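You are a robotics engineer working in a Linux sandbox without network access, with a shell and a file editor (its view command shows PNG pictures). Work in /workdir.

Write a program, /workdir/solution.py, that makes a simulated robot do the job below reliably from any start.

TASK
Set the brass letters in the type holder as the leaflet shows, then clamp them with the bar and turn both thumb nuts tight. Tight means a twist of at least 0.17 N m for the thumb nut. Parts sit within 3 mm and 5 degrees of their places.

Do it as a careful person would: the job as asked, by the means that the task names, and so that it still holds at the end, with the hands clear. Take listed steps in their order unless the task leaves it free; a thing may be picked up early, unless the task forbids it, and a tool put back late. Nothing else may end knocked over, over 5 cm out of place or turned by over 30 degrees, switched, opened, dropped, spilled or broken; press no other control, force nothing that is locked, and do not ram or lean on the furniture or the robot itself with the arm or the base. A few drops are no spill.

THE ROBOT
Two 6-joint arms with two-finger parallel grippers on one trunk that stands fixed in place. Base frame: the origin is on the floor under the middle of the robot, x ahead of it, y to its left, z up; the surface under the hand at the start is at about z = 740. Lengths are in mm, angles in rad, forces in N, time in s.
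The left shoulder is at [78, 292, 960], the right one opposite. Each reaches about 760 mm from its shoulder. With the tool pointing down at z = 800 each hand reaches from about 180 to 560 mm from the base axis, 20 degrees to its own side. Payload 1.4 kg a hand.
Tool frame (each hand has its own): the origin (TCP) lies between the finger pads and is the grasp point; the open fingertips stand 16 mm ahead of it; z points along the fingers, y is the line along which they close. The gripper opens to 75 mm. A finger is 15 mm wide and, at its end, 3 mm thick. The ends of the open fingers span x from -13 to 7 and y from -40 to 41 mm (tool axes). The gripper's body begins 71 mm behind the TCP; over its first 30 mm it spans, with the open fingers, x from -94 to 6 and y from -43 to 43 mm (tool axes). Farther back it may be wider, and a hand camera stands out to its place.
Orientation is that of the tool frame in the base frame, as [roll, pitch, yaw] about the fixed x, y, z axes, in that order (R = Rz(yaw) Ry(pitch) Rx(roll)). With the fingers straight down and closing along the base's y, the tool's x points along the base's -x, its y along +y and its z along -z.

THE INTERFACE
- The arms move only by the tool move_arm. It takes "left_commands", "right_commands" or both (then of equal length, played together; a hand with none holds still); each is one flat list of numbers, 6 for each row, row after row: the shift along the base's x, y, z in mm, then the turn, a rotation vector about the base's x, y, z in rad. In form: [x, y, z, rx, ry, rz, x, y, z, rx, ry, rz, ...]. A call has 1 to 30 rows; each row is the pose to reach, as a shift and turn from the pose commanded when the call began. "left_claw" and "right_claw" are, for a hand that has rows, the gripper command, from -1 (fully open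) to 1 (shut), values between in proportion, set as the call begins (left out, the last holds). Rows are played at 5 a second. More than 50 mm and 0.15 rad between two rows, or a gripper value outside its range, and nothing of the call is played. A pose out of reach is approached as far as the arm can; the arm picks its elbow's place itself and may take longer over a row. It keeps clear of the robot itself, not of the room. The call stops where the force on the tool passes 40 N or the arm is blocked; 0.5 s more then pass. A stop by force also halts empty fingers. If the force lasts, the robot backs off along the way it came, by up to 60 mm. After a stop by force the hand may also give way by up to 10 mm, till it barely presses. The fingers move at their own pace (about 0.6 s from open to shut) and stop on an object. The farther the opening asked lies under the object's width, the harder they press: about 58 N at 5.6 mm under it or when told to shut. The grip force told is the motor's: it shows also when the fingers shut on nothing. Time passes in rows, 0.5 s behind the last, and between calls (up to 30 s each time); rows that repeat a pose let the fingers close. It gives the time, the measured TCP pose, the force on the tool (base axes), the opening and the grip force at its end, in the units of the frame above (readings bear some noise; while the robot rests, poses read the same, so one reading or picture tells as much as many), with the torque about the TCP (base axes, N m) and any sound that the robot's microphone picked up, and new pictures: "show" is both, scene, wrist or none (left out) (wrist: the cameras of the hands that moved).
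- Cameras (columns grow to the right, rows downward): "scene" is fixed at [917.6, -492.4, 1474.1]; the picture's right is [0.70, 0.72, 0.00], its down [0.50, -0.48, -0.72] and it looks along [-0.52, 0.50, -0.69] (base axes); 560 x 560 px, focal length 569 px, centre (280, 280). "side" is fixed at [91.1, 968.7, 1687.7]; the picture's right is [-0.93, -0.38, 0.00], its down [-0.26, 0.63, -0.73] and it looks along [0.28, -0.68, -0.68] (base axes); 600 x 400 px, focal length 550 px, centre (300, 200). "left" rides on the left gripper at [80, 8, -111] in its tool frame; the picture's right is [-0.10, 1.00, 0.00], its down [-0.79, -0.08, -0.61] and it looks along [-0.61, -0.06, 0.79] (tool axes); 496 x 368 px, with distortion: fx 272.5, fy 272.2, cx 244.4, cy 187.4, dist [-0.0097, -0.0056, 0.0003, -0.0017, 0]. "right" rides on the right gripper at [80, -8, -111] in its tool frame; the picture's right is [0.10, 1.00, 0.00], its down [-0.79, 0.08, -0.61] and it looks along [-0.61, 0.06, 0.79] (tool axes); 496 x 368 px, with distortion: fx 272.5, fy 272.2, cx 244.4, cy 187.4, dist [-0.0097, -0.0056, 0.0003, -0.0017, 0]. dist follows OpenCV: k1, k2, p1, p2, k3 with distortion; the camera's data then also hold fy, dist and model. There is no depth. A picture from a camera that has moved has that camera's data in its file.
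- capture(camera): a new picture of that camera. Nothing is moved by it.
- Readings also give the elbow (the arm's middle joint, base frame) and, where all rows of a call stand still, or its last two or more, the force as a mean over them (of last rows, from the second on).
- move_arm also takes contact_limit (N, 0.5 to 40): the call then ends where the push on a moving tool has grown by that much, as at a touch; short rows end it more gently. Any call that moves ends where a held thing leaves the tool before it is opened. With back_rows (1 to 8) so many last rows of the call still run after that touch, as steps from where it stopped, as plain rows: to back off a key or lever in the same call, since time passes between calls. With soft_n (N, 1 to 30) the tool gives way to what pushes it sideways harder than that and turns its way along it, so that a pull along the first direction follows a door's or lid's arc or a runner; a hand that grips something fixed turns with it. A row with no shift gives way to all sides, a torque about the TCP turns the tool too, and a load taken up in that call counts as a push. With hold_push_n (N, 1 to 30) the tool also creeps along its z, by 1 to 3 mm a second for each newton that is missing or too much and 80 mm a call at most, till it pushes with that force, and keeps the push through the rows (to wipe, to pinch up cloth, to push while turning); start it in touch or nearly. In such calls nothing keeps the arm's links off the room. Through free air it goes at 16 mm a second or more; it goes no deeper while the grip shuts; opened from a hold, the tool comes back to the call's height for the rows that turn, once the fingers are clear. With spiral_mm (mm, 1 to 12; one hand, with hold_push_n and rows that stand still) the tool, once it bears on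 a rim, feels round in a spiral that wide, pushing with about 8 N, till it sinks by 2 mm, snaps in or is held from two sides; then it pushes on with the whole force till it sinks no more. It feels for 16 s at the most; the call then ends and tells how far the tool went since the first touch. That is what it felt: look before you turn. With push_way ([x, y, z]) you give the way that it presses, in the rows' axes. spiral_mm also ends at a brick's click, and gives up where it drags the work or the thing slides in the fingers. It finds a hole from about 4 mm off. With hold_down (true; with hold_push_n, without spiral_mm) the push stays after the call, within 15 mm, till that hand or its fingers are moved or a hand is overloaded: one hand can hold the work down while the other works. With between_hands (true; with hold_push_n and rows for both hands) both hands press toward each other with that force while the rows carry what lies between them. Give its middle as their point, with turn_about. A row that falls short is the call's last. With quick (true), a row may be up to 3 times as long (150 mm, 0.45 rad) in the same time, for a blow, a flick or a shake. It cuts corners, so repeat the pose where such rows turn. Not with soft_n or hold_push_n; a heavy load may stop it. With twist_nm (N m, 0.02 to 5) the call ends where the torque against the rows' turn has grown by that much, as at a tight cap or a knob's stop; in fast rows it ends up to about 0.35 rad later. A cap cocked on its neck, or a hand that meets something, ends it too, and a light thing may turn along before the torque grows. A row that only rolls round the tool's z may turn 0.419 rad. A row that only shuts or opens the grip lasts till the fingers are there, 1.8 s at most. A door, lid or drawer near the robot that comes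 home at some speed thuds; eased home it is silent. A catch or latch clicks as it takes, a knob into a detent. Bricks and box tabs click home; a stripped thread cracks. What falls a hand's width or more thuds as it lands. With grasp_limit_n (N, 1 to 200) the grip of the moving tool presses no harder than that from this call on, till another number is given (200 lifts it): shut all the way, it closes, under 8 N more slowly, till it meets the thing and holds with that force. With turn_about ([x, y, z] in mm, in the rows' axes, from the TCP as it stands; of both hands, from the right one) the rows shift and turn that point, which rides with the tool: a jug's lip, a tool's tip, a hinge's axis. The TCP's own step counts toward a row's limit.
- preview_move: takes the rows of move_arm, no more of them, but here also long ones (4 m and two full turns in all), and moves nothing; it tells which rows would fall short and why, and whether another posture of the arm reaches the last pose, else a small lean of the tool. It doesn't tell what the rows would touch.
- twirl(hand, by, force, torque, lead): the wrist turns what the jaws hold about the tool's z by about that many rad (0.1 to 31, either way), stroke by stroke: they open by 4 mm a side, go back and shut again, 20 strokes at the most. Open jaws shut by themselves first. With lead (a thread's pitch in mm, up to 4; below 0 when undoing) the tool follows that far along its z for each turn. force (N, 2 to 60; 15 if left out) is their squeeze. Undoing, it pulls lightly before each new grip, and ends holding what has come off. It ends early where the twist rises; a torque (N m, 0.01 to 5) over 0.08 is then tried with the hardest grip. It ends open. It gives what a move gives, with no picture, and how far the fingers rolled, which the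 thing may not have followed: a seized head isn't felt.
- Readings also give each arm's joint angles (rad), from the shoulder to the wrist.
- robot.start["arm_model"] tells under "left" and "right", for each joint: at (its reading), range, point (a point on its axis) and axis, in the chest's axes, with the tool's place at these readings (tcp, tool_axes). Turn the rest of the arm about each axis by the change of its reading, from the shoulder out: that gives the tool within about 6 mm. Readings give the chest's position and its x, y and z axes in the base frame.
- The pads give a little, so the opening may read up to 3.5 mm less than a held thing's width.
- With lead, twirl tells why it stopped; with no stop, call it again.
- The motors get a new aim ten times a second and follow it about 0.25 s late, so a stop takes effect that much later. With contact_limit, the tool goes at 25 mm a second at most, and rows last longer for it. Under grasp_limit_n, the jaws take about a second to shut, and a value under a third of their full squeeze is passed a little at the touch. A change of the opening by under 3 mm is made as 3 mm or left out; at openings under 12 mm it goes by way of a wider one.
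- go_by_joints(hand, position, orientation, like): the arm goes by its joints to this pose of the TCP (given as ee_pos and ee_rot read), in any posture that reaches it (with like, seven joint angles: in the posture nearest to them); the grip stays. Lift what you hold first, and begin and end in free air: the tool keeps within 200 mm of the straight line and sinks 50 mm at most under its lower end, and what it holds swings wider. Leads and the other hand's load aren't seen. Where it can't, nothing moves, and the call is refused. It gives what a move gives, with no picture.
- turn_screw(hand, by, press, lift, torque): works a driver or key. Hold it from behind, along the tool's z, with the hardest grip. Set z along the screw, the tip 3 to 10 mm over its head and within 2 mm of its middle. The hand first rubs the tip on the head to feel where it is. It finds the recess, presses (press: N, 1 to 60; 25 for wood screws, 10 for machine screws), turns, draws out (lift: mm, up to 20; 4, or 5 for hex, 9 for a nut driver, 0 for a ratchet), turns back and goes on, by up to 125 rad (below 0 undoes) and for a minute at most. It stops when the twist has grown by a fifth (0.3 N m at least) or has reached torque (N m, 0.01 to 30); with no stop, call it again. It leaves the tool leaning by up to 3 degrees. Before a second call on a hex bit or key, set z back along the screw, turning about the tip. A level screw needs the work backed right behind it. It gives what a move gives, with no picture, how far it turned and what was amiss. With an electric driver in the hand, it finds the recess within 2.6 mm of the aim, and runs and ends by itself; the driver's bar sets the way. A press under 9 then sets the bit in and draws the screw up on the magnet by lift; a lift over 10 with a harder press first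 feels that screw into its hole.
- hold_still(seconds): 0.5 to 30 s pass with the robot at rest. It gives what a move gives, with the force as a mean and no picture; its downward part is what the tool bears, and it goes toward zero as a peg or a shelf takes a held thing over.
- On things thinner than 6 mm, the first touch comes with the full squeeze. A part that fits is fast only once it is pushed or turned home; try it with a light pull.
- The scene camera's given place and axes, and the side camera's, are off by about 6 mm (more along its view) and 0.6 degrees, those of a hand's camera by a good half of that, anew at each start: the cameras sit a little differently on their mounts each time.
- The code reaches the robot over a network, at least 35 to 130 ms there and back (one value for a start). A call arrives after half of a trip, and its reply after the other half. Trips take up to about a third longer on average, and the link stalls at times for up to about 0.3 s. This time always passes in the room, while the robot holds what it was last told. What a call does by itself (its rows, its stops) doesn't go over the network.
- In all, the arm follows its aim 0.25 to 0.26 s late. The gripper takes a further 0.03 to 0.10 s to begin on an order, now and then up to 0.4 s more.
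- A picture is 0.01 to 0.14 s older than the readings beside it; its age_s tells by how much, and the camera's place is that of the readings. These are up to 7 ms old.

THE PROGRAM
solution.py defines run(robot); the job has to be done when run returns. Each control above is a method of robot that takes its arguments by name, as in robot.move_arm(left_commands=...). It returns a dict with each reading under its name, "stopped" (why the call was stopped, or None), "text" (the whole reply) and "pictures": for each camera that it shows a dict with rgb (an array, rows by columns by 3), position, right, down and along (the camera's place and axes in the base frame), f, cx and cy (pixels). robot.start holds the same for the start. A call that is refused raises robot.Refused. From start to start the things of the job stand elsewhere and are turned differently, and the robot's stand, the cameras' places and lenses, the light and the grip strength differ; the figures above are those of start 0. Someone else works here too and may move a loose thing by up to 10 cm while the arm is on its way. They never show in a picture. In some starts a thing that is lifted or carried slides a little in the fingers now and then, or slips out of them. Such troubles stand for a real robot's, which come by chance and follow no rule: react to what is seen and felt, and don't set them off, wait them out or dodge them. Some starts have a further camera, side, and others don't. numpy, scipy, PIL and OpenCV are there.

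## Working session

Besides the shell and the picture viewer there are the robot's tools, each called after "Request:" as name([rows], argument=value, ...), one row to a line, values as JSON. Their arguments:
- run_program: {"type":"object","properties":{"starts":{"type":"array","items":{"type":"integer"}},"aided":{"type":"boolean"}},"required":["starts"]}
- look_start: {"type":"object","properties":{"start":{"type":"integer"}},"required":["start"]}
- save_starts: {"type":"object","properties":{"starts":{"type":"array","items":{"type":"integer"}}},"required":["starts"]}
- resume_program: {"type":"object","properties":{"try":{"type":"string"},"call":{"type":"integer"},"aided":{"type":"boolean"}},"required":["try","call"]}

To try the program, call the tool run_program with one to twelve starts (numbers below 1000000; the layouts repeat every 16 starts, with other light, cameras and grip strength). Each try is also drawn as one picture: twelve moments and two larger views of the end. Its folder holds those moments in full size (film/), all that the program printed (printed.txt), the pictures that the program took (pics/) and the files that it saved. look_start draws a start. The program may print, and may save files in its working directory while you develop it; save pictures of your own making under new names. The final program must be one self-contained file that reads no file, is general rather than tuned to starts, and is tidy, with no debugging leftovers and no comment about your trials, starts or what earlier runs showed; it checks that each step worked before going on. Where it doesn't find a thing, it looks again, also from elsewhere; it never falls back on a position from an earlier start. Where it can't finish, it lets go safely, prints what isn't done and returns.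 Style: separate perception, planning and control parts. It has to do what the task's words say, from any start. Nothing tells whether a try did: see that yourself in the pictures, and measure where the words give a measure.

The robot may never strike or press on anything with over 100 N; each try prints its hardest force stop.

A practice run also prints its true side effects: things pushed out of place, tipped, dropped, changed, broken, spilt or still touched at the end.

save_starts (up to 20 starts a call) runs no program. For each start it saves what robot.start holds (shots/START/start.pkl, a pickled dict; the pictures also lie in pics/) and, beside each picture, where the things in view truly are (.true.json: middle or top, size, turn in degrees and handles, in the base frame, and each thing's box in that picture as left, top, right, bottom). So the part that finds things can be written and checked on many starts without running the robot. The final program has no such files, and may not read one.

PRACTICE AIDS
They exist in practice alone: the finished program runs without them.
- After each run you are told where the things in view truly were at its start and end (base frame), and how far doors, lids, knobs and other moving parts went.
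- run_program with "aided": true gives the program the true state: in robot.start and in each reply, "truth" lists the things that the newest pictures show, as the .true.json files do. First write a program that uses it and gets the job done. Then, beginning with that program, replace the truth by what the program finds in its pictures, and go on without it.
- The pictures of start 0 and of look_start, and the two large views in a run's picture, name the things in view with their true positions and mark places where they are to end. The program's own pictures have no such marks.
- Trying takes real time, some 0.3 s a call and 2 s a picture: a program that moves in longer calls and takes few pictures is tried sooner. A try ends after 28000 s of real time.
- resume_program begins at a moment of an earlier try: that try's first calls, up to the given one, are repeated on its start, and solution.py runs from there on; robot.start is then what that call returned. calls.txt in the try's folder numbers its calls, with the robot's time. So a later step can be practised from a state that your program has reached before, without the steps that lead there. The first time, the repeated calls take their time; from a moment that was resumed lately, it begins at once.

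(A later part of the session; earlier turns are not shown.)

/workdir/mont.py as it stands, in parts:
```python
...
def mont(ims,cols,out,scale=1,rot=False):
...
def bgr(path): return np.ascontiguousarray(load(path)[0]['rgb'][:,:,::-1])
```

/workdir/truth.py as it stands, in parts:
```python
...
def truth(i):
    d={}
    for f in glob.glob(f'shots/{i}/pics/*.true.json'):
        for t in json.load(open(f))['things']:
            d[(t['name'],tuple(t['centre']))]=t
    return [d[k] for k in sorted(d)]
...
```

```bash
cd /workdir; ls; cat dev/base.py; cat dev/geo.py; ls runs
```

```text
dev
fit1.pkl
fit1.py
fit2.py
fit3.pkl
fit3.py
fit4.py
mont.py
pics
runs
shots
solution.py
start0
t1.py
t2.py
t3.py
t4.py
t5.py
truth.py
import numpy as np, pickle, cv2
from scipy.spatial.transform import Rotation as Rot
def rv(v): return Rot.from_rotvec(v).as_matrix()
def Rz(a): return rv([0,0,a])
def Ry(a): return rv([0,a,0])
def Rx(a): return rv([a,0,0])
VERB=0
DOWN=np.diag([-1.,1,-1])
class Arm:
    def __init__(s,robot,side):
        s.robot=robot;s.side=side;s.r=robot.start
        s.p,s.R=s.pose()
        s.log=[]
    def pose(s):
        return np.array(s.r[s.side+'_ee_pos'],float),Rot.from_euler('xyz',s.r[s.side+'_ee_rot']).as_matrix()
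    def go(s,p,R=None,step=40,ast=0.13,hold=1,claw=None,**k):
        p=np.array(p,float);R=s.R if R is None else R
        while True:
            d=p-s.p;w=Rot.from_matrix(R@s.R.T).as_rotvec()
            n=max(1,int(np.ceil(max(np.linalg.norm(d)/step,np.linalg.norm(w)/ast))))
            m=min(n,30-hold)
            rows=[np.r_[d,w]*(i+1)/n for i in range(m)]
            rows+= [rows[-1]]*hold
            a={s.side+'_commands':[float(x) for r in rows for x in r]}
            if claw is not None:a[s.side+'_claw']=claw
            s.r=s.robot.move_arm(**a,**k)
            s.p=s.p+rows[-1][:3];s.R=rv(rows[-1][3:])@s.R
            if s.r['stopped']: print('STOP',s.r['stopped'])
            if m==n or s.r['stopped']:break
        q,Q=s.pose()
        if VERB: print(s.side,'cmd',s.p.round(1),'err',(q-s.p).round(1),np.degrees(Rot.from_matrix(Q@s.R.T).as_rotvec()).round(2),'F',s.r[s.side+'_force'],'op',s.r[s.side+'_opening'],'t',s.r['clock'])
        return s.r
    def shot(s,name):
        r=s.robot.capture(camera=s.side)
        pickle.dump((r,s.r),open(name+'.pkl','wb'))
        return r

class Kin:
    def __init__(s,start,side):
        m=start['arm_model'][side];k=[0,1,3,4,5,6];s.k=k
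        C=np.array(start['chest axes']).T;c=np.array(start['chest position'])
        s.q0=np.array(m['at'])[k];s.lim=np.array(m['range'])[k]
        s.pt=np.array(m['point'])[k]@C.T+c;s.ax=np.array(m['axis'])[k]@C.T
        s.ax/=np.linalg.norm(s.ax,axis=1)[:,None]
        s.tcp=C@np.array(m['tcp'])+c;s.R0=C@np.array(m['tool_axes']).T
        s.R0=Rot.from_matrix(s.R0).as_matrix()
    def fk(s,q,jac=False):
        R=np.eye(3);t=np.zeros(3);A=[];P=[]
        for i in range(6):
            A.append(R@s.ax[i]);P.append(R@s.pt[i]+t)
            Q=rv(s.ax[i]*(q[i]-s.q0[i]))
            t=t+R@(s.pt[i]-Q@s.pt[i]);R=R@Q
        p=R@s.tcp+t
        if jac:
            A=np.array(A);P=np.array(P)
            return p,R@s.R0,np.vstack([np.cross(A,p-P).T,A.T]),P
        return p,R@s.R0
    def ik(s,p,R,q=None):
        q=np.array(s.q0 if q is None else q,float)
        W=np.array([1,1,1,200,200,200.])
        for it in range(60):
            a,B,J,_=s.fk(q,True)
            e=np.r_[p-a,Rot.from_matrix(R@B.T).as_rotvec()]*W
            if np.linalg.norm(e)<0.05:break
            J=J*W[:,None]
            d=np.linalg.solve(J.T@J+np.eye(6)*25,J.T@e)
            d*=min(1,0.4/abs(d).max())
            q=np.clip(q+d,s.lim[:,0],s.lim[:,1])
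        return q,np.linalg.norm(e)
from base import *
from scipy.ndimage import map_coordinates
class Cam:
    def __init__(s,pic,R=None,t=None):
        s.pic=pic
        s.R=Rot.from_matrix(np.array([pic['right'],pic['down'],pic['along']]).T).as_matrix() if R is None else R
        s.t=np.array(pic['position'],float) if t is None else t
        s.f=np.array([pic['f'],pic.get('fy',pic['f'])]);s.c=np.array([pic['cx'],pic['cy']])-0.5
        s.d=pic.get('dist',np.zeros(5))
    def moved(s,x):
        return Cam(s.pic,rv(x[3:])@s.R,s.t+x[:3])
    def proj(s,X):
        c=(np.asarray(X,float)-s.t)@s.R
        z=np.maximum(c[...,2],1.);x=np.clip(c[...,0]/z,-1.6,1.6);y=np.clip(c[...,1]/z,-1.6,1.6);r=x*x+y*y
        k=1+s.d[0]*r+s.d[1]*r*r
        return np.stack([x*k+2*s.d[2]*x*y+s.d[3]*(r+2*x*x),y*k+s.d[2]*(r+2*y*y)+2*s.d[3]*x*y],-1)*s.f+s.c
    def ray(s,uv):
        m=(np.asarray(uv,float)-s.c)/s.f;x,y=m[...,0],m[...,1]
        for i in range(4):
            r=x*x+y*y;k=1+s.d[0]*r+s.d[1]*r*r
            x,y=(m[...,0]-2*s.d[2]*x*y-s.d[3]*(r+2*x*x))/k,(m[...,1]-s.d[2]*(r+2*y*y)-2*s.d[3]*x*y)/k
        return np.stack([x,y,np.ones_like(x)],-1)@s.R.T
    def onz(s,uv,z):
        d=s.ray(uv);return s.t+d*((z-s.t[2])/d[...,2])[...,None]
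def rect(x0,x1,y0,y1,z):
    c=[(x0,y0,z),(x1,y0,z),(x1,y1,z),(x0,y1,z)]
    return [(c[i],c[(i+1)%4]) for i in range(4)]
def draw(cam,segs,S=2,im=None,col=(0,255,0)):
    if im is None: im=cv2.resize(np.ascontiguousarray(cam.pic['rgb'][:,:,::-1]),None,fx=S,fy=S,interpolation=cv2.INTER_CUBIC)
    for a,b in segs:
        P=np.linspace(a,b,12)
        if ((P-cam.t)@cam.R[:,2]).min()<10:continue
        uv=(cam.proj(P)+.5)*S-.5
        cv2.polylines(im,[np.round(uv*16).astype(np.int32)],False,col,1,cv2.LINE_AA,4)
    return im
002_start1
003_start0
004_start3
005_start3
006_start3
006_start4
006_start5
006_start6
007_start1
007_start10
007_start4
```

View /workdir/start0/pics/000_scene.png

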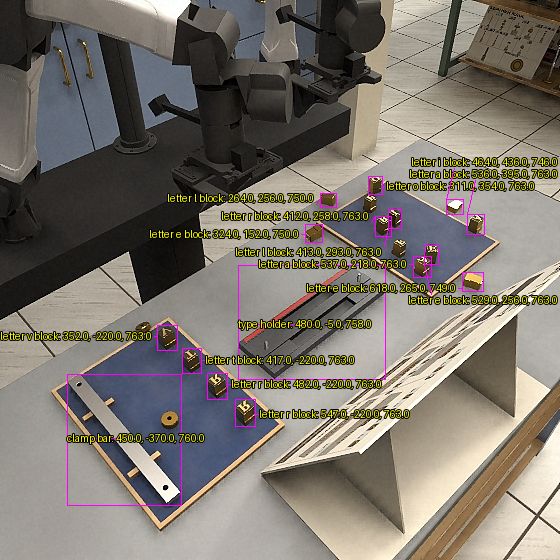

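```bash
cd /workdir; cat fit1.py; cat fit3.py; cat fit4.py; cat mont.py truth.py; ls pics runs/004_start3
```

```text
import sys;sys.path.insert(0,'dev')
from geo import *
from mont import mont
np.set_printoptions(precision=2,suppress=True,linewidth=170)
HP={1:[380,-55,740.],10:[430,-105,740.],4:[530,-5,740.]}
G0=dict(lx0=-174.,lx1=114,ly0=186,ly1=394,rx0=-174,rx1=114,ry0=-399,ry1=-186,tz=8,sx0=-41.5,sx1=-34.5,sy=125,hr=14,hm=15.5,xo=33,xm=10,lf=71,ln=64.5,hb=6)
GK=list(G0)
def edges(g):
    g=dict(zip(GK,g));E=[]
    def add(a,b,out,feat,pol,vis=None): E.append((a,b,out,feat,pol,vis))
    def R4(x0,x1,y0,y1,z,feat,pol):
        add((x0,y0,z),(x0,y1,z),(-1,0,0),feat,pol);add((x1,y0,z),(x1,y1,z),(1,0,0),feat,pol)
        add((x0,y0,z),(x1,y0,z),(0,-1,0),feat,pol);add((x0,y1,z),(x1,y1,z),(0,1,0),feat,pol)
    R4(g['lx0'],g['lx1'],g['ly0'],g['ly1'],g['tz'],1,1)
    R4(g['rx0'],g['rx1'],g['ry0'],g['ry1'],g['tz'],1,1)
    R4(g['sx0'],g['sx1'],-g['sy'],g['sy'],g['hr'],2,-1)
    hr,hm,xo,xm=g['hr'],g['hm'],g['xo'],g['xm']
    for s in(1,-1):
        add((43*s,-135,hr),(43*s,135,hr),(s,0,0),0,1,(-s,0,0))
        add((-43,135*s,hr),(-xm,135*s,hr),(0,s,0),0,1,(0,-s,0))
        add((43,135*s,hr),(xm,135*s,hr),(0,s,0),0,1,(0,-s,0))
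        L=g['lf'] if s>0 else g['ln']
        add((xo*s,-L,hr),(xo*s,L,hr),(-s,0,0),0,-1,(-s,0,0))
        add((xm*s,-L,hm),(xm*s,L,hm),(s,0,0),0,-1,(s,0,0))
        for e in(1,-1): add((xm*s,L*e,hr),(xo*s,L*e,hr),(0,-e,0),0,-1,(0,-e,0))
    return E
def feats(pic):
    a=pic['rgb'].astype(np.float32);a=cv2.GaussianBlur(a,(0,0),0.7)
    return [a.mean(2),a[...,0]-a[...,2],a[...,0]-a[...,1]],a
FM=np.zeros((368,496),np.uint8)
for poly in ([(158,145),(178,150),(172,260),(318,280),(300,160),(322,138),(455,255),(470,368),(0,368),(10,250)],):
    cv2.fillPoly(FM,[np.array(poly)],1)
FM=cv2.dilate(FM,np.ones((19,19),np.uint8))
def measure(cam,F,g,H,rng,use):
    out=[]
    for k,(a,b,o,feat,pol,vis) in enumerate(edges(g)):
        if feat not in use:continue
        a=np.array(a)+H;b=np.array(b)+H;n=max(2,int(np.linalg.norm(b-a)/4));t=(np.arange(n)+.5)/n
        t=0.04+0.92*t
        P=a+t[:,None]*(b-a);v=cam.t-P;v/=np.linalg.norm(v,axis=1)[:,None]
        ok=(-v@cam.R[:,2]>0.55)&(v[:,2]>0.2)
        if vis is not None: ok&=(v@np.array(vis)>(0.2 if pol<0 else 0.03))
        uv=cam.proj(P);T=cam.proj(P+(b-a)*1e-3)-uv;N=np.stack([-T[:,1],T[:,0]],1);N/=np.linalg.norm(N,axis=1)[:,None]+1e-9
        N*=np.sign(np.sum(N*(cam.proj(P+o)-uv),1))[:,None]
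        ok&=(uv[:,0]>4)&(uv[:,0]<491)&(uv[:,1]>4)&(uv[:,1]<363)
        ok[ok]&=FM[uv[ok,1].astype(int),uv[ok,0].astype(int)]==0
        if not ok.any():continue
        uv,N,t=uv[ok],N[ok],t[ok]
        s=np.arange(-rng-1,rng+1.01,.5)
        Q=uv[:,None]+s[None,:,None]*N[:,None]
        pr=map_coordinates(F[0][feat],[Q[...,1],Q[...,0]],order=1,mode='nearest')
        gr=pol*(pr[:,2:]-pr[:,:-2]);s=s[1:-1]
        if feat==1:
            q=Q[:,1:-1]-2.5*N[:,None];gr=gr*(map_coordinates(F[0][1],[q[...,1],q[...,0]],order=1,mode='nearest')<-5)
        if feat==2:
            q=Q[:,1:-1]-1.5*N[:,None];m=lambda c:map_coordinates(F[1][...,c],[q[...,1],q[...,0]],order=1,mode='nearest')
            gr=gr*(m(0)-m(1)>2.0*abs(m(1)-m(2))+15)
        j=np.argmax(gr[:,1:-1],1)+1;i=np.arange(len(j))
        l,c,r=gr[i,j-1],gr[i,j],gr[i,j+1]
        good=(c>=l)&(c>=r)&(c>[3,8,8][feat])&(l>0)&(r>0)
        d=s[j]+0.25*(l-r)/np.minimum(l-2*c+r,-1e-6)
        for ii in np.nonzero(good)[0]: out.append((k,t[ii],*(uv[ii]+d[ii]*N[ii]),*N[ii]))
    return np.array(out).reshape(-1,6)
def pts(g,M,H):
    E=edges(g);A=np.array([e[0] for e in E]);B=np.array([e[1] for e in E]);k=M[:,0].astype(int)
    return A[k]+M[:,1:2]*(B[k]-A[k])+H
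def res(cam,P,M): return np.sum((cam.proj(P)-M[:,2:4])*M[:,4:6],1)
def pose(c0,tcp,x): return Cam(c0.pic,rv(x[3:])@c0.R,tcp+rv(x[3:])@(c0.t-tcp)+x[:3])
PR=1/np.array([8,8,8,.06,.06,.06])**2
EPS=np.array([.01]*3+[1e-4]*3)
def lin(v,g,sc):
    P=pts(g,v['M'],v['H']);cam=pose(v['c0'],v['tcp'],v['x']);r=res(cam,P,v['M'])
    J=np.stack([(res(pose(v['c0'],v['tcp'],v['x']+np.eye(6)[i]*EPS[i]),P,v['M'])-r)/EPS[i] for i in range(6)],1)
    return r,J,1/(1+(r/sc)**2)**2,cam
def track(v,g,sched):
    for rng,use in sched:
        v['M']=measure(pose(v['c0'],v['tcp'],v['x']),v['F'],g,v['H'],rng,use)
        for it in range(4):
            r,J,w,cam=lin(v,g,max(0.8,rng/(it+1)/1.3));w=w/(1+rng/3)**2
            v['x']-=np.linalg.solve(J.T@(J*w[:,None])+np.diag(PR),J.T@(w*r)+PR*v['x'])
if __name__=='__main__':
    V=[]
    for st in HP:
        s,D=pickle.load(open(f'runs/007_start{st}/data.pkl','rb'))
        for i,d in enumerate(D):
            V.append(dict(st=st,i=i,c0=Cam(d['pic']),tcp=np.array(d['r'][d['side']+'_ee_pos']),x=np.zeros(6),F=feats(d['pic']),H=np.array(HP[st])))
    g=np.array(list(G0.values()),float)
    for rnd in range(7):
        sched=[(30,(1,2)),(20,(1,2)),(10,(1,2)),(6,(0,1,2))] if rnd<2 else [(5,(0,1,2))] if rnd<4 else [(2.5,(0,1,2))]
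        for v in V:
            if rnd<2:v['x']*=0
            track(v,g,sched)
        for it in range(3):
            A=np.eye(len(g))*.1;b=np.zeros(len(g));st=[]
            for v in V:
                r,J,w,cam=lin(v,g,2. if rnd<3 else .8)
                Jg=np.stack([(res(cam,pts(g+np.eye(len(g))[i]*.01,v['M'],v['H']),v['M'])-r)/.01 for i in range(len(g))],1)
                Hi=np.linalg.inv(J.T@(J*w[:,None])+np.diag(PR));B=J.T@(Jg*w[:,None]);c=J.T@(w*r)+PR*v['x']
                A+=Jg.T@(Jg*w[:,None])-B.T@Hi@B;b+=Jg.T@(w*r)-B.T@Hi@c;st.append((Hi,B,c))
                v['cov']=Hi;v['inl']=(abs(r)<1).sum();v['rms']=np.sqrt(np.sum(w*r*r)/(w.sum()+1e-9))
            dg=-np.linalg.solve(A,b);g+=dg
            for v,(Hi,B,c) in zip(V,st):v['x']-=Hi@(c+B@dg)
        print(rnd,' '.join(f'{k}={x:.2f}' for k,x in zip(GK,g)),np.median([v['rms'] for v in V]),flush=True)
    for v in V:
        c=pose(v['c0'],v['tcp'],v['x']);v['R'],v['t']=c.R,c.t;del v['F'],v['c0']
    pickle.dump((g,V),open('fit1.pkl','wb'))
import sys;sys.path.insert(0,'dev')
from fit1 import *
from scipy.optimize import least_squares
g,V=pickle.load(open('fit1.pkl','rb'))
G=dict(zip(GK,g));G.update(lx0=-169,lx1=109,ly0=186,ly1=394,rx0=-169,rx1=109,ry0=-394,ry1=-186)
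for k in('hr','hm','tz'):G[k]-=1.5
g=np.array([G[k] for k in GK])
W=[]
for st in HP:
    s,D=pickle.load(open(f'runs/007_start{st}/data.pkl','rb'))
    for v in V:
        if v['st']!=st:continue
        d=D[v['i']];side=d['side'];K=Kin(s,side);r=d['r']
        p=np.array(r[side+'_ee_pos']);R=Rot.from_euler('xyz',r[side+'_ee_rot']).as_matrix()
        v.update(c0=Cam(d['pic']),F=feats(d['pic']),side=side,K=K,q=K.ik(p,R,np.array(r[side+'_joint angles'])[K.k])[0],qc=d['qc'],q0=d['q0'],dith=d['dith'])
        v['mt']=R.T@(v['c0'].t-p);v['mR']=R.T@v['c0'].R;v['x'][2]-=1.5
        W.append(v)
def tau(K,q):
    p,R,J,P=K.fk(q,True);ax=J[3:].T
    ms=[(1.4,(P[1]+P[2])/2,1),(1.0,(P[2]+P[3])/2,2),(.45,P[4],3),(.4,P[5],4),(.6,p+R@[-35,0,-85],5)]
    return np.array([sum(m*9.81*np.cross(c-P[j],[0,0,-1])@ax[j]/1000 for m,c,l in ms if l>=j) for j in range(6)])
for v in W:
    track(v,g,[(6,(0,1,2)),(3,(0,1,2)),(2,(0,1,2))])
    r,J,w,cam=lin(v,g,.8);v['R'],v['t']=cam.R,cam.t
    v['I']=J.T@(J*w[:,None])/(0.25**2*12);v['inl']=(abs(r)<1).sum();v['n']=len(r);v['tau']=tau(v['K'],v['q'])
    v['Jq']=v['K'].fk(v['q'],True)[2]
    del v['F'],v['c0']
pickle.dump((g,W),open('fit3.pkl','wb'))
import sys;sys.path.insert(0,'dev')
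from geo import *
np.set_printoptions(precision=2,suppress=True,linewidth=190,formatter={'float':lambda x:'%5.2f'%x})
g,W=pickle.load(open('fit3.pkl','rb'))
def skew(v):return np.array([[0,-v[2],v[1]],[v[2],0,-v[0]],[-v[1],v[0],0]])
U=np.array([1,1,1,np.pi/180,np.pi/180,np.pi/180])
def basis(v,mode):
    Jq=v['Jq']*np.pi/180;R=v['K'].fk(v['q'])[1];q=v['q']
    B=[Jq,np.block([[R,skew(R@v['mt'])@R*np.pi/180],[np.zeros((3,3)),R*np.pi/180]]),np.array([[0,0,1,0,0,0.]]).T];S=[[2.5]*6,[3,3,3,.4,.4,.4],[1]]
    if 'f' in mode:B.append(Jq*v['tau']);S.append([.01,.2,.4,1,1,1])
    if 's' in mode:B.append(Jq*np.sign(v['tau']));S.append([.01,.5,.5,.5,.5,.5])
    if 'd' in mode:B.append(Jq*np.sign(v['qc']-v['q0'])*(1-v['dith']));S.append([.5]*6)
    if 'h' in mode:B+=[Jq*np.sin(q),Jq*np.cos(q)];S+=[[1]*6]*2
    if 'b' in mode:B.append(np.block([[np.eye(3),-skew(v['tcp']-v['K'].pt[0])*np.pi/180],[np.zeros((3,3)),np.eye(3)*np.pi/180]]));S.append([15,15,15,1,1,1])
    return np.hstack(B),np.concatenate(S)
for st in(1,10,4):
  for side in('left','right'):
    Vs=[v for v in W if v['st']==st and v['side']==side and v['inl']>50 and v['inl']>.9*v['n']]
    print('==',st,side,len(Vs))
    for v in Vs:
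        v['y']=v['x'].copy();v['y'][:3]-=0
    for mode in ("b","fb","fdb","fdbh","fdbhs"):
        BS=[basis(v,mode) for v in Vs];S=BS[0][1];wt=np.ones(len(Vs))
        N=np.diag((np.array([.4,.4,.4,.1,.1,.1])*U)**2)
        Is=[np.linalg.inv(np.linalg.inv(v['I']+np.eye(6)*1e-6)+N) for v in Vs]
        for it in range(6):
            A=np.diag(1/S**2)+sum(w*B.T@I@B for (B,_),I,w in zip(BS,Is,wt));x=np.linalg.solve(A,sum(w*B.T@I@v['y'] for (B,_),I,v,w in zip(BS,Is,Vs,wt)))
            E=[v['y']-B@x for (B,_),v in zip(BS,Vs)];chi=np.array([e@I@e for e,I in zip(E,Is)]);wt=1/(1+chi/20)
        Eh=np.array([e/U for e,v in zip(E,Vs) if v['inl']>150])
        print(mode.ljust(6),'chi %.1f'%np.median(chi),'rms',1.48*np.median(abs(Eh),0),*(['off',x[:6],'mnt',x[6:13],x[13:]] if mode in("fdb",) else []))
    if (st,side)==(10,'right'):
        for e,v,c in zip(E,Vs,chi):print('   ',v['i'],v['inl'],'%5.1f'%c,e/U,np.sqrt(np.diag(np.linalg.inv(v['I']+np.eye(6)*1e-6)))/U)
import sys,cv2,numpy as np
def mont(ims,cols,out,scale=1,rot=False):
    ims=[cv2.imread(i) if isinstance(i,str) else i for i in ims]
    if rot: ims=[i[::-1,::-1] for i in ims]
    if scale!=1: ims=[cv2.resize(i,None,fx=scale,fy=scale,interpolation=cv2.INTER_CUBIC if scale>1 else cv2.INTER_AREA) for i in ims]
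    h=max(i.shape[0] for i in ims);w=max(i.shape[1] for i in ims)
    rows=(len(ims)+cols-1)//cols
    o=np.zeros((rows*h,cols*w,3),np.uint8)
    for k,i in enumerate(ims):
        if i.ndim==2:i=np.dstack([i]*3)
        o[k//cols*h:k//cols*h+i.shape[0],k%cols*w:k%cols*w+i.shape[1]]=i
    cv2.imwrite(out,o)
import pickle
def load(path):
    a,b=pickle.load(open(path,'rb'))
    p=list(a['pictures'].values())[0]
    return p,b
def bgr(path): return np.ascontiguousarray(load(path)[0]['rgb'][:,:,::-1])
import json,glob,sys
def truth(i):
    d={}
    for f in glob.glob(f'shots/{i}/pics/*.true.json'):
        for t in json.load(open(f))['things']:
            d[(t['name'],tuple(t['centre']))]=t
    return [d[k] for k in sorted(d)]
if __name__=='__main__':
  for i in map(int,sys.argv[1:]):
    print('---',i)
    for t in truth(i):
        print(' ',t['name'],t['centre'],t['size'],t['yaw'],t['tilt'],{k:v for k,v in t.items() if k not in('name','centre','size','yaw','tilt','box')})
pics:
leaf.png
m.png
m2.png
sc0.png
sc1.png
sc2.png
sc3.png

runs/004_start3:
b0.pkl
b1.pkl
calls.txt
film
film.png
h0.pkl
h1.pkl
h2.pkl
h3.pkl
h4.pkl
h5.pkl
i0.pkl
i1.pkl
i2.pkl
lf_830_-170.pkl
lf_830_-60.pkl
lf_830_90.pkl
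lf_890_-170.pkl
lf_890_-60.pkl
lf_890_90.pkl
lf_960_-170.pkl
lf_960_-60.pkl
lf_960_90.pkl
n0.pkl
n1.pkl
n2.pkl
n3.pkl
pics
printed.txt
solution.py
tr0.pkl
```

```bash
cd /workdir; cat solution.py; cat t5.py; python -c "
import json;print(open('shots/3/pics/000_scene.true.json').read()[:1500])"; ls shots/3/pics
```

```text
import sys; sys.path.insert(0,'/workdir/dev')
from base import *
import time
def run(robot):
    t00=time.time()
    tr={t['name']:t for t in robot.start['truth']}
    H=np.array(tr['type holder']['centre']);H[2]=740
    T=lambda pit,yaw=0:Rz(np.radians(yaw))@Ry(-np.radians(pit))@DOWN
    arms={s:Arm(robot,s) for s in('left','right')}
    arms['left'].go([260,380,950],DOWN);arms['right'].go([260,-380,950],DOWN)
    pts=np.array([[0,40,16],[0,-40,16],[-94,60,-71],[-94,-60,-71],[100,0,-105],[75,0,-95],[-130,0,-170],[-130,0,-230]])
    rng=np.random.default_rng(1)
    data=[]
    for side,A in arms.items():
        K=Kin(robot.start,side);sg=1 if side=='left' else -1
        def qm():
            p,R=A.pose();return K.ik(p,R,np.array(A.r[side+'_joint angles'])[K.k])[0]
        def safe(p,R):
            w=p+pts@R.T
            return w[:,2].min()>800 and not np.any((w[:,0]>H[0]+150+0.583*(w[:,2]-746)-35)&(abs(w[:,1]-H[1]+35)<250))
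        n=0
        while n<36:
            if n<20: aim=H+[rng.uniform(-20,20),rng.uniform(-70,70),15]
            else: aim=H+[-30+rng.uniform(-120,120),(290 if sg>0 else -290)+rng.uniform(-90,90),8]
            R=T(rng.uniform(-10,38),-sg*rng.uniform(-30,105) if n<20 else rng.uniform(-100,100))
            d=R@np.array([-np.sin(.42),0,np.cos(.42)])
            p=aim-d*rng.uniform(160,290)-R@[80,0,-111]
            q0=qm()
            q,e=K.ik(p,R,q0)
            if e>1 or not safe(p,R) or np.min(np.minimum(q-K.lim[:,0],K.lim[:,1]-q))<0.1 or q[2]<0.4:continue
            m=int(np.ceil(abs(q-q0).max()/0.08))+1
            path=[K.fk(q0+(q-q0)*t) for t in np.linspace(0,1,m)[1:]]
            if not all(safe(*x) for x in path) or m>29:continue
            dith=n%2
            if dith:
                F=np.radians([.35,1.25,-1.0,.95,.85,.7])
            rows=[np.r_[a-A.p,Rot.from_matrix(B@A.R.T).as_rotvec()] for a,B in path]
            try:
                A.r=robot.move_arm(**{side+'_commands':[float(x) for r in rows+rows[-1:] for x in r]})
            except robot.Refused as e:
                continue
            A.p,A.R=path[-1]
            if A.r['stopped'] or 'out of reach' in A.r['text']:
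                print(A.r['text'][-600:]);A.p,A.R=A.pose()
            elif dith:
                seq=[K.fk(q+F*a*(-1)**(k//2)) for k,a in enumerate(np.linspace(1.6,0.6,20))]+[K.fk(q)]
                rows=[np.r_[a-A.p,Rot.from_matrix(B@A.R.T).as_rotvec()] for a,B in seq]
                A.r=robot.move_arm(**{side+'_commands':[float(x) for r in rows for x in r]})
            A.r=robot.hold_still(seconds=1)
            r=robot.capture(camera=side)
            data.append(dict(side=side,pic=r['pictures'][side],r={k:v for k,v in A.r.items() if k not in('pictures','truth')},qc=q,q0=q0,dith=dith))
            n+=1
        A.go(A.p+[0,0,60]);A.go([260,380*sg,950],DOWN)
    pickle.dump((robot.start,data),open('data.pkl','wb'))
    print('real',time.time()-t00)
import sys;sys.path.insert(0,'dev')
from geo import *
np.set_printoptions(precision=2,suppress=True,linewidth=190,formatter={'float':lambda x:'%5.2f'%x})
g,W=pickle.load(open('fit3.pkl','rb'))
DD={st:pickle.load(open(f'runs/007_start{st}/data.pkl','rb'))[1] for st in(1,10,4)}
print('tau range',np.min([v['tau'] for v in W],0),np.max([v['tau'] for v in W],0))
for st in(1,10,4):
  for side in('left','right'):
    V=[v for v in W if v['st']==st and v['side']==side]
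    e=np.degrees([v['qc']-v['q'] for v in V]);d=np.array([v['dith'] for v in V])==1;ta=np.array([v['tau'] for v in V]);mv=np.degrees([v['qc']-v['q0'] for v in V])
    b=e[d].mean(0);F=[];
    for j in range(6):
        k=~d&(abs(mv[:,j])>6);F.append(((e[k,j]-b[j])*np.sign(mv[k,j])))
    print(st,side,'bias',b,'sd',e[d].std(0),'F',np.array([f.mean() for f in F]),'sd',np.array([f.std() for f in F]))
e=np.degrees([v['qc']-v['q'] for v in W]);d=np.array([v['dith'] for v in W])==1;ta=np.array([v['tau'] for v in W]);mv=np.degrees([v['qc']-v['q0'] for v in W])
for j in range(6):
    k=~d&(abs(mv[:,j])>6);s=np.sign(mv[k,j]);A=np.stack([s,s*abs(ta[k,j]),ta[k,j],s*0+1],1);x=np.linalg.lstsq(A,e[k,j],rcond=None)[0]
    A2=np.stack([ta[d,j],ta[d,j]*0+1],1);x2=np.linalg.lstsq(A2,e[d,j],rcond=None)[0]
    print(j,x,'%.2f'%(e[k,j]-A@x).std(),'dith',x2,'%.2f'%(e[d,j]-A2@x2).std())
T=[]
for v in W:
    r=DD[v['st']][v['i']]['r'];s=v['side']
    T.append(v['Jq'].T@np.r_[np.array(r[s+'_force'])/1000,r[s+'_ft_torque']])
T=np.array(T)
for j in range(6):
    x=np.polyfit(np.radians(e[:,j]),T[:,j],1);print('K',j,x,np.corrcoef(e[:,j],T[:,j])[0,1].round(2))
{"time_s": 0.0, "things": [{"name": "type holder", "centre": [380.0, -5.0, 758.0], "size": [270.0, 86.0, 37.0], "yaw": -90.0, "tilt": 0, "foot_top_z": [740.0, 777.0], "box": [224, 326, 384, 387]}, {"name": "letter o block", "centre": [421.0, 327.0, 763.0], "size": [21.0, 22.0, 31.0], "yaw": 94.0, "tilt": 0, "foot_top_z": [748.0, 779.0], "box": [479, 331, 500, 352]}, {"name": "letter r block", "centre": [398.0, 227.0, 763.0], "size": [20.0, 22.0, 31.0], "yaw": 38.0, "tilt": 0, "foot_top_z": [748.0, 779.0], "box": [422, 329, 440, 351]}, {"name": "letter r block", "centre": [256.0, -435.0, 755.0], "size": [20.0, 22.0, 31.0], "yaw": 105.0, "tilt":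 0, "foot_top_z": [740.0, 771.0], "box": [51, 325, 67, 346]}, {"name": "letter a block", "centre": [279.0, 332.0, 763.0], "size": [21.0, 22.0, 31.0], "yaw": -130.0, "tilt": 0, "foot_top_z": [748.0, 779.0], "box": [450, 281, 465, 301]}, {"name": "letter v block", "centre": [190.0, -242.0, 755.0], "size": [22.0, 22.0, 31.0], "yaw": -13.0, "tilt": 0, "foot_top_z": [740.0, 771.0], "box": [158, 291, 172, 308]}, {"name": "letter e block", "centre": [542.0, 258.0, 755.0], "size": [18.0, 22.0, 31.0], "yaw": 81.0, "tilt": 0, "foot_top_z": [740.0, 771.0], "box": [476, 393, 495, 415]}, {"name": "letter l block", "centre": [209.0, 233.0, 763.0], "size": [17.0, 22.0, 31.0], "yaw": -2.0, "tilt": 0, "foot_top_z": [748.0, 779.0], "box": [390, 267, 404, 283]}, {"name": "letter a block", "centre": [301.0, 267.0, 763.0], "size": [21.0, 22.0, 31.0], "yaw": 
000_left.json
000_left.png
000_left.true.json
000_right.json
000_right.png
000_right.true.json
000_scene.json
000_scene.png
000_scene.true.json
000_side.json
000_side.png
000_side.true.json
```

```bash
cd /workdir; python -c "
from mont import *
mont([bgr(f'runs/004_start3/{n}.pkl') for n in ['h0','h2','h4','b0','b1','n0','n1','n2','tr0']],3,'pics/m.png',1,True)"
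```

```text
(no output)
```

View /workdir/pics/m.png

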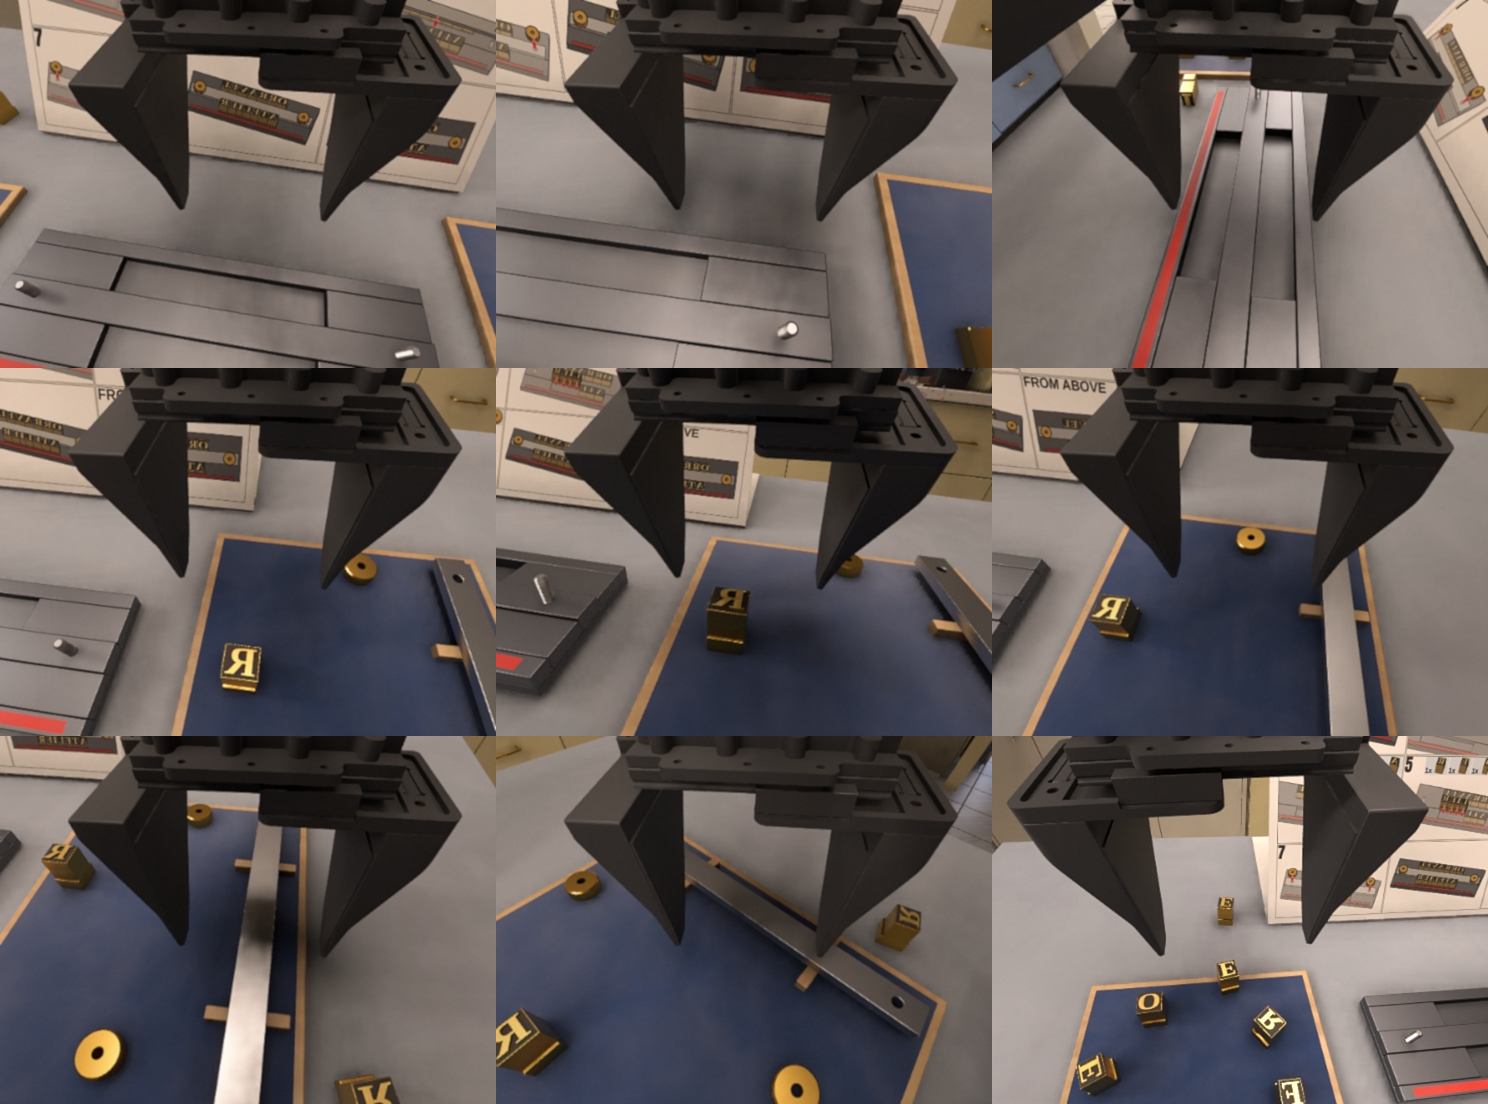

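View /workdir/pics/leaf.png

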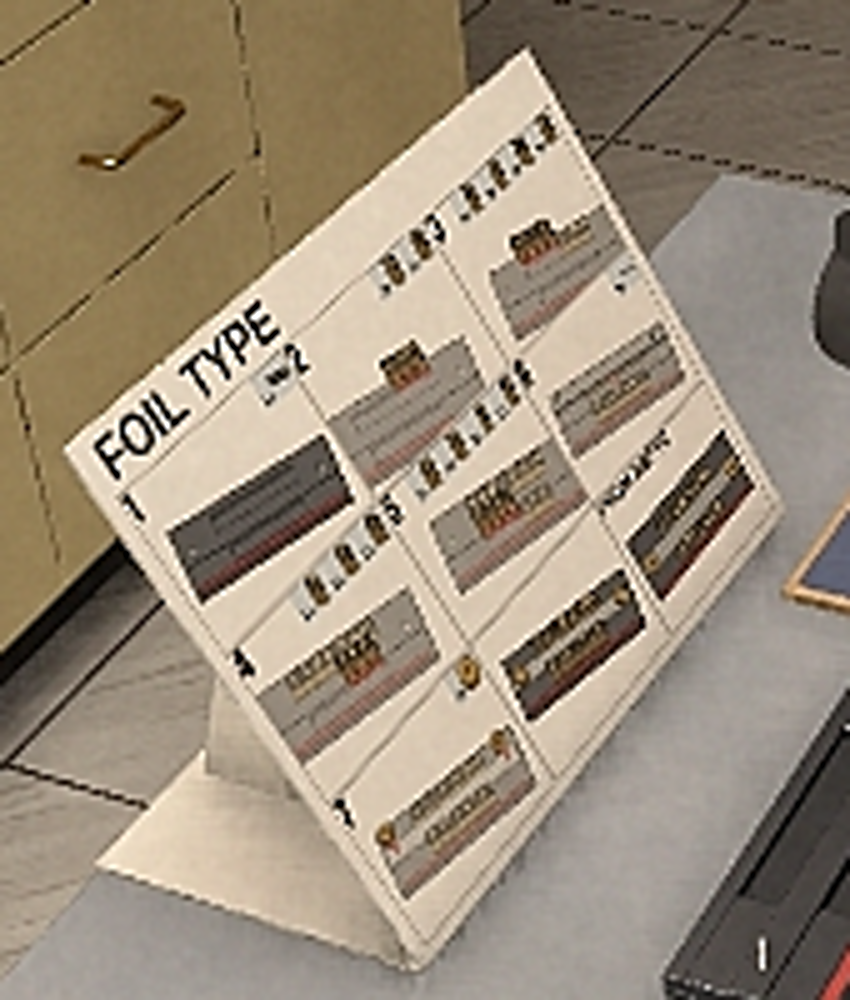

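```bash
cd /workdir; python - <<'E'
from truth import truth
for i in range(16):
    T=truth(i);H=[t for t in T if t['name']=='type holder'][0]['centre']
    print(i,'H',H[:2],' '.join('%s(%d,%d,%d|%d%s)'%(t['name'].split()[1].upper(),*t['centre'],t['yaw'],'' if not t['tilt'] else ' T%d'%t['tilt']) for t in T if t['name'].startswith('letter') and (t['tilt'] or t['centre'][0]>560 or i<2)))
E
```

```text
0 H [480.0, -5.0] A(536,395,763|-89) A(537,218,763|-90) E(324,152,750|-7 T96) E(529,256,763|-138) E(618,265,749|98 T90) I(464,436,746|-51 T90) L(264,256,750|110 T96) L(413,293,763|-91) O(311,354,763|70) R(412,258,763|-102) R(482,-220,763|-90) R(547,-220,763|-90) T(417,-220,763|-90) V(352,-220,763|-90)
1 H [380.0, -55.0] A(235,191,763|39) A(496,355,755|179) E(173,232,749|-37 T90) E(343,341,763|161) E(344,219,763|-101) I(208,300,763|179) L(214,155,763|-99) L(309,152,763|141) O(264,304,763|100) R(382,-270,763|-90) R(447,-270,763|-90) R(449,175,763|-152) T(181,-336,755|-50) V(252,-270,763|-90)
2 H [530.0, -5.0] A(586,424,750|-57 T90) E(607,219,763|28) E(643,297,763|-98) I(473,140,746|-28 T90) L(573,274,763|79)
3 H [380.0, -5.0] I(307,130,750|4 T96)
4 H [530.0, -5.0] A(597,311,763|134) I(419,140,750|173 T96) O(544,435,750|157 T96) R(597,-220,763|-90) R(597,263,763|-131)
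5 H [480.0, -105.0] A(586,170,763|93) E(416,45,750|166 T96)
6 H [530.0, -5.0] A(431,427,750|19 T96) E(593,247,763|99) E(616,329,763|106) R(597,-220,763|-90) T(616,-445,755|61)
7 H [430.0, -5.0] A(214,372,750|-90 T96) A(571,308,750|87 T90)
8 H [530.0, -155.0] A(545,276,750|-156 T96) E(650,116,763|129) E(650,191,763|-61) R(565,-590,755|177) V(337,-372,759|41 T16)
9 H [380.0, -155.0] I(532,244,750|-90 T96)
10 H [430.0, -105.0] I(279,334,746|12 T90)
11 H [430.0, -105.0] I(292,53,746|155 T90)
12 H [380.0, -55.0] I(519,313,746|-136 T90)
13 H [380.0, -55.0] A(177,178,750|-2 T90) E(517,224,749|-168 T90) O(178,261,750|129 T90)
14 H [480.0, -5.0] E(536,146,749|-99 T90) E(592,241,763|-105) L(593,195,763|121) O(463,434,750|-10 T96)
15 H [430.0, -105.0] E(215,166,750|100 T96) I(374,45,746|104 T90) L(572,158,748|-158 T90) V(237,-391,758|-115 T24)
```

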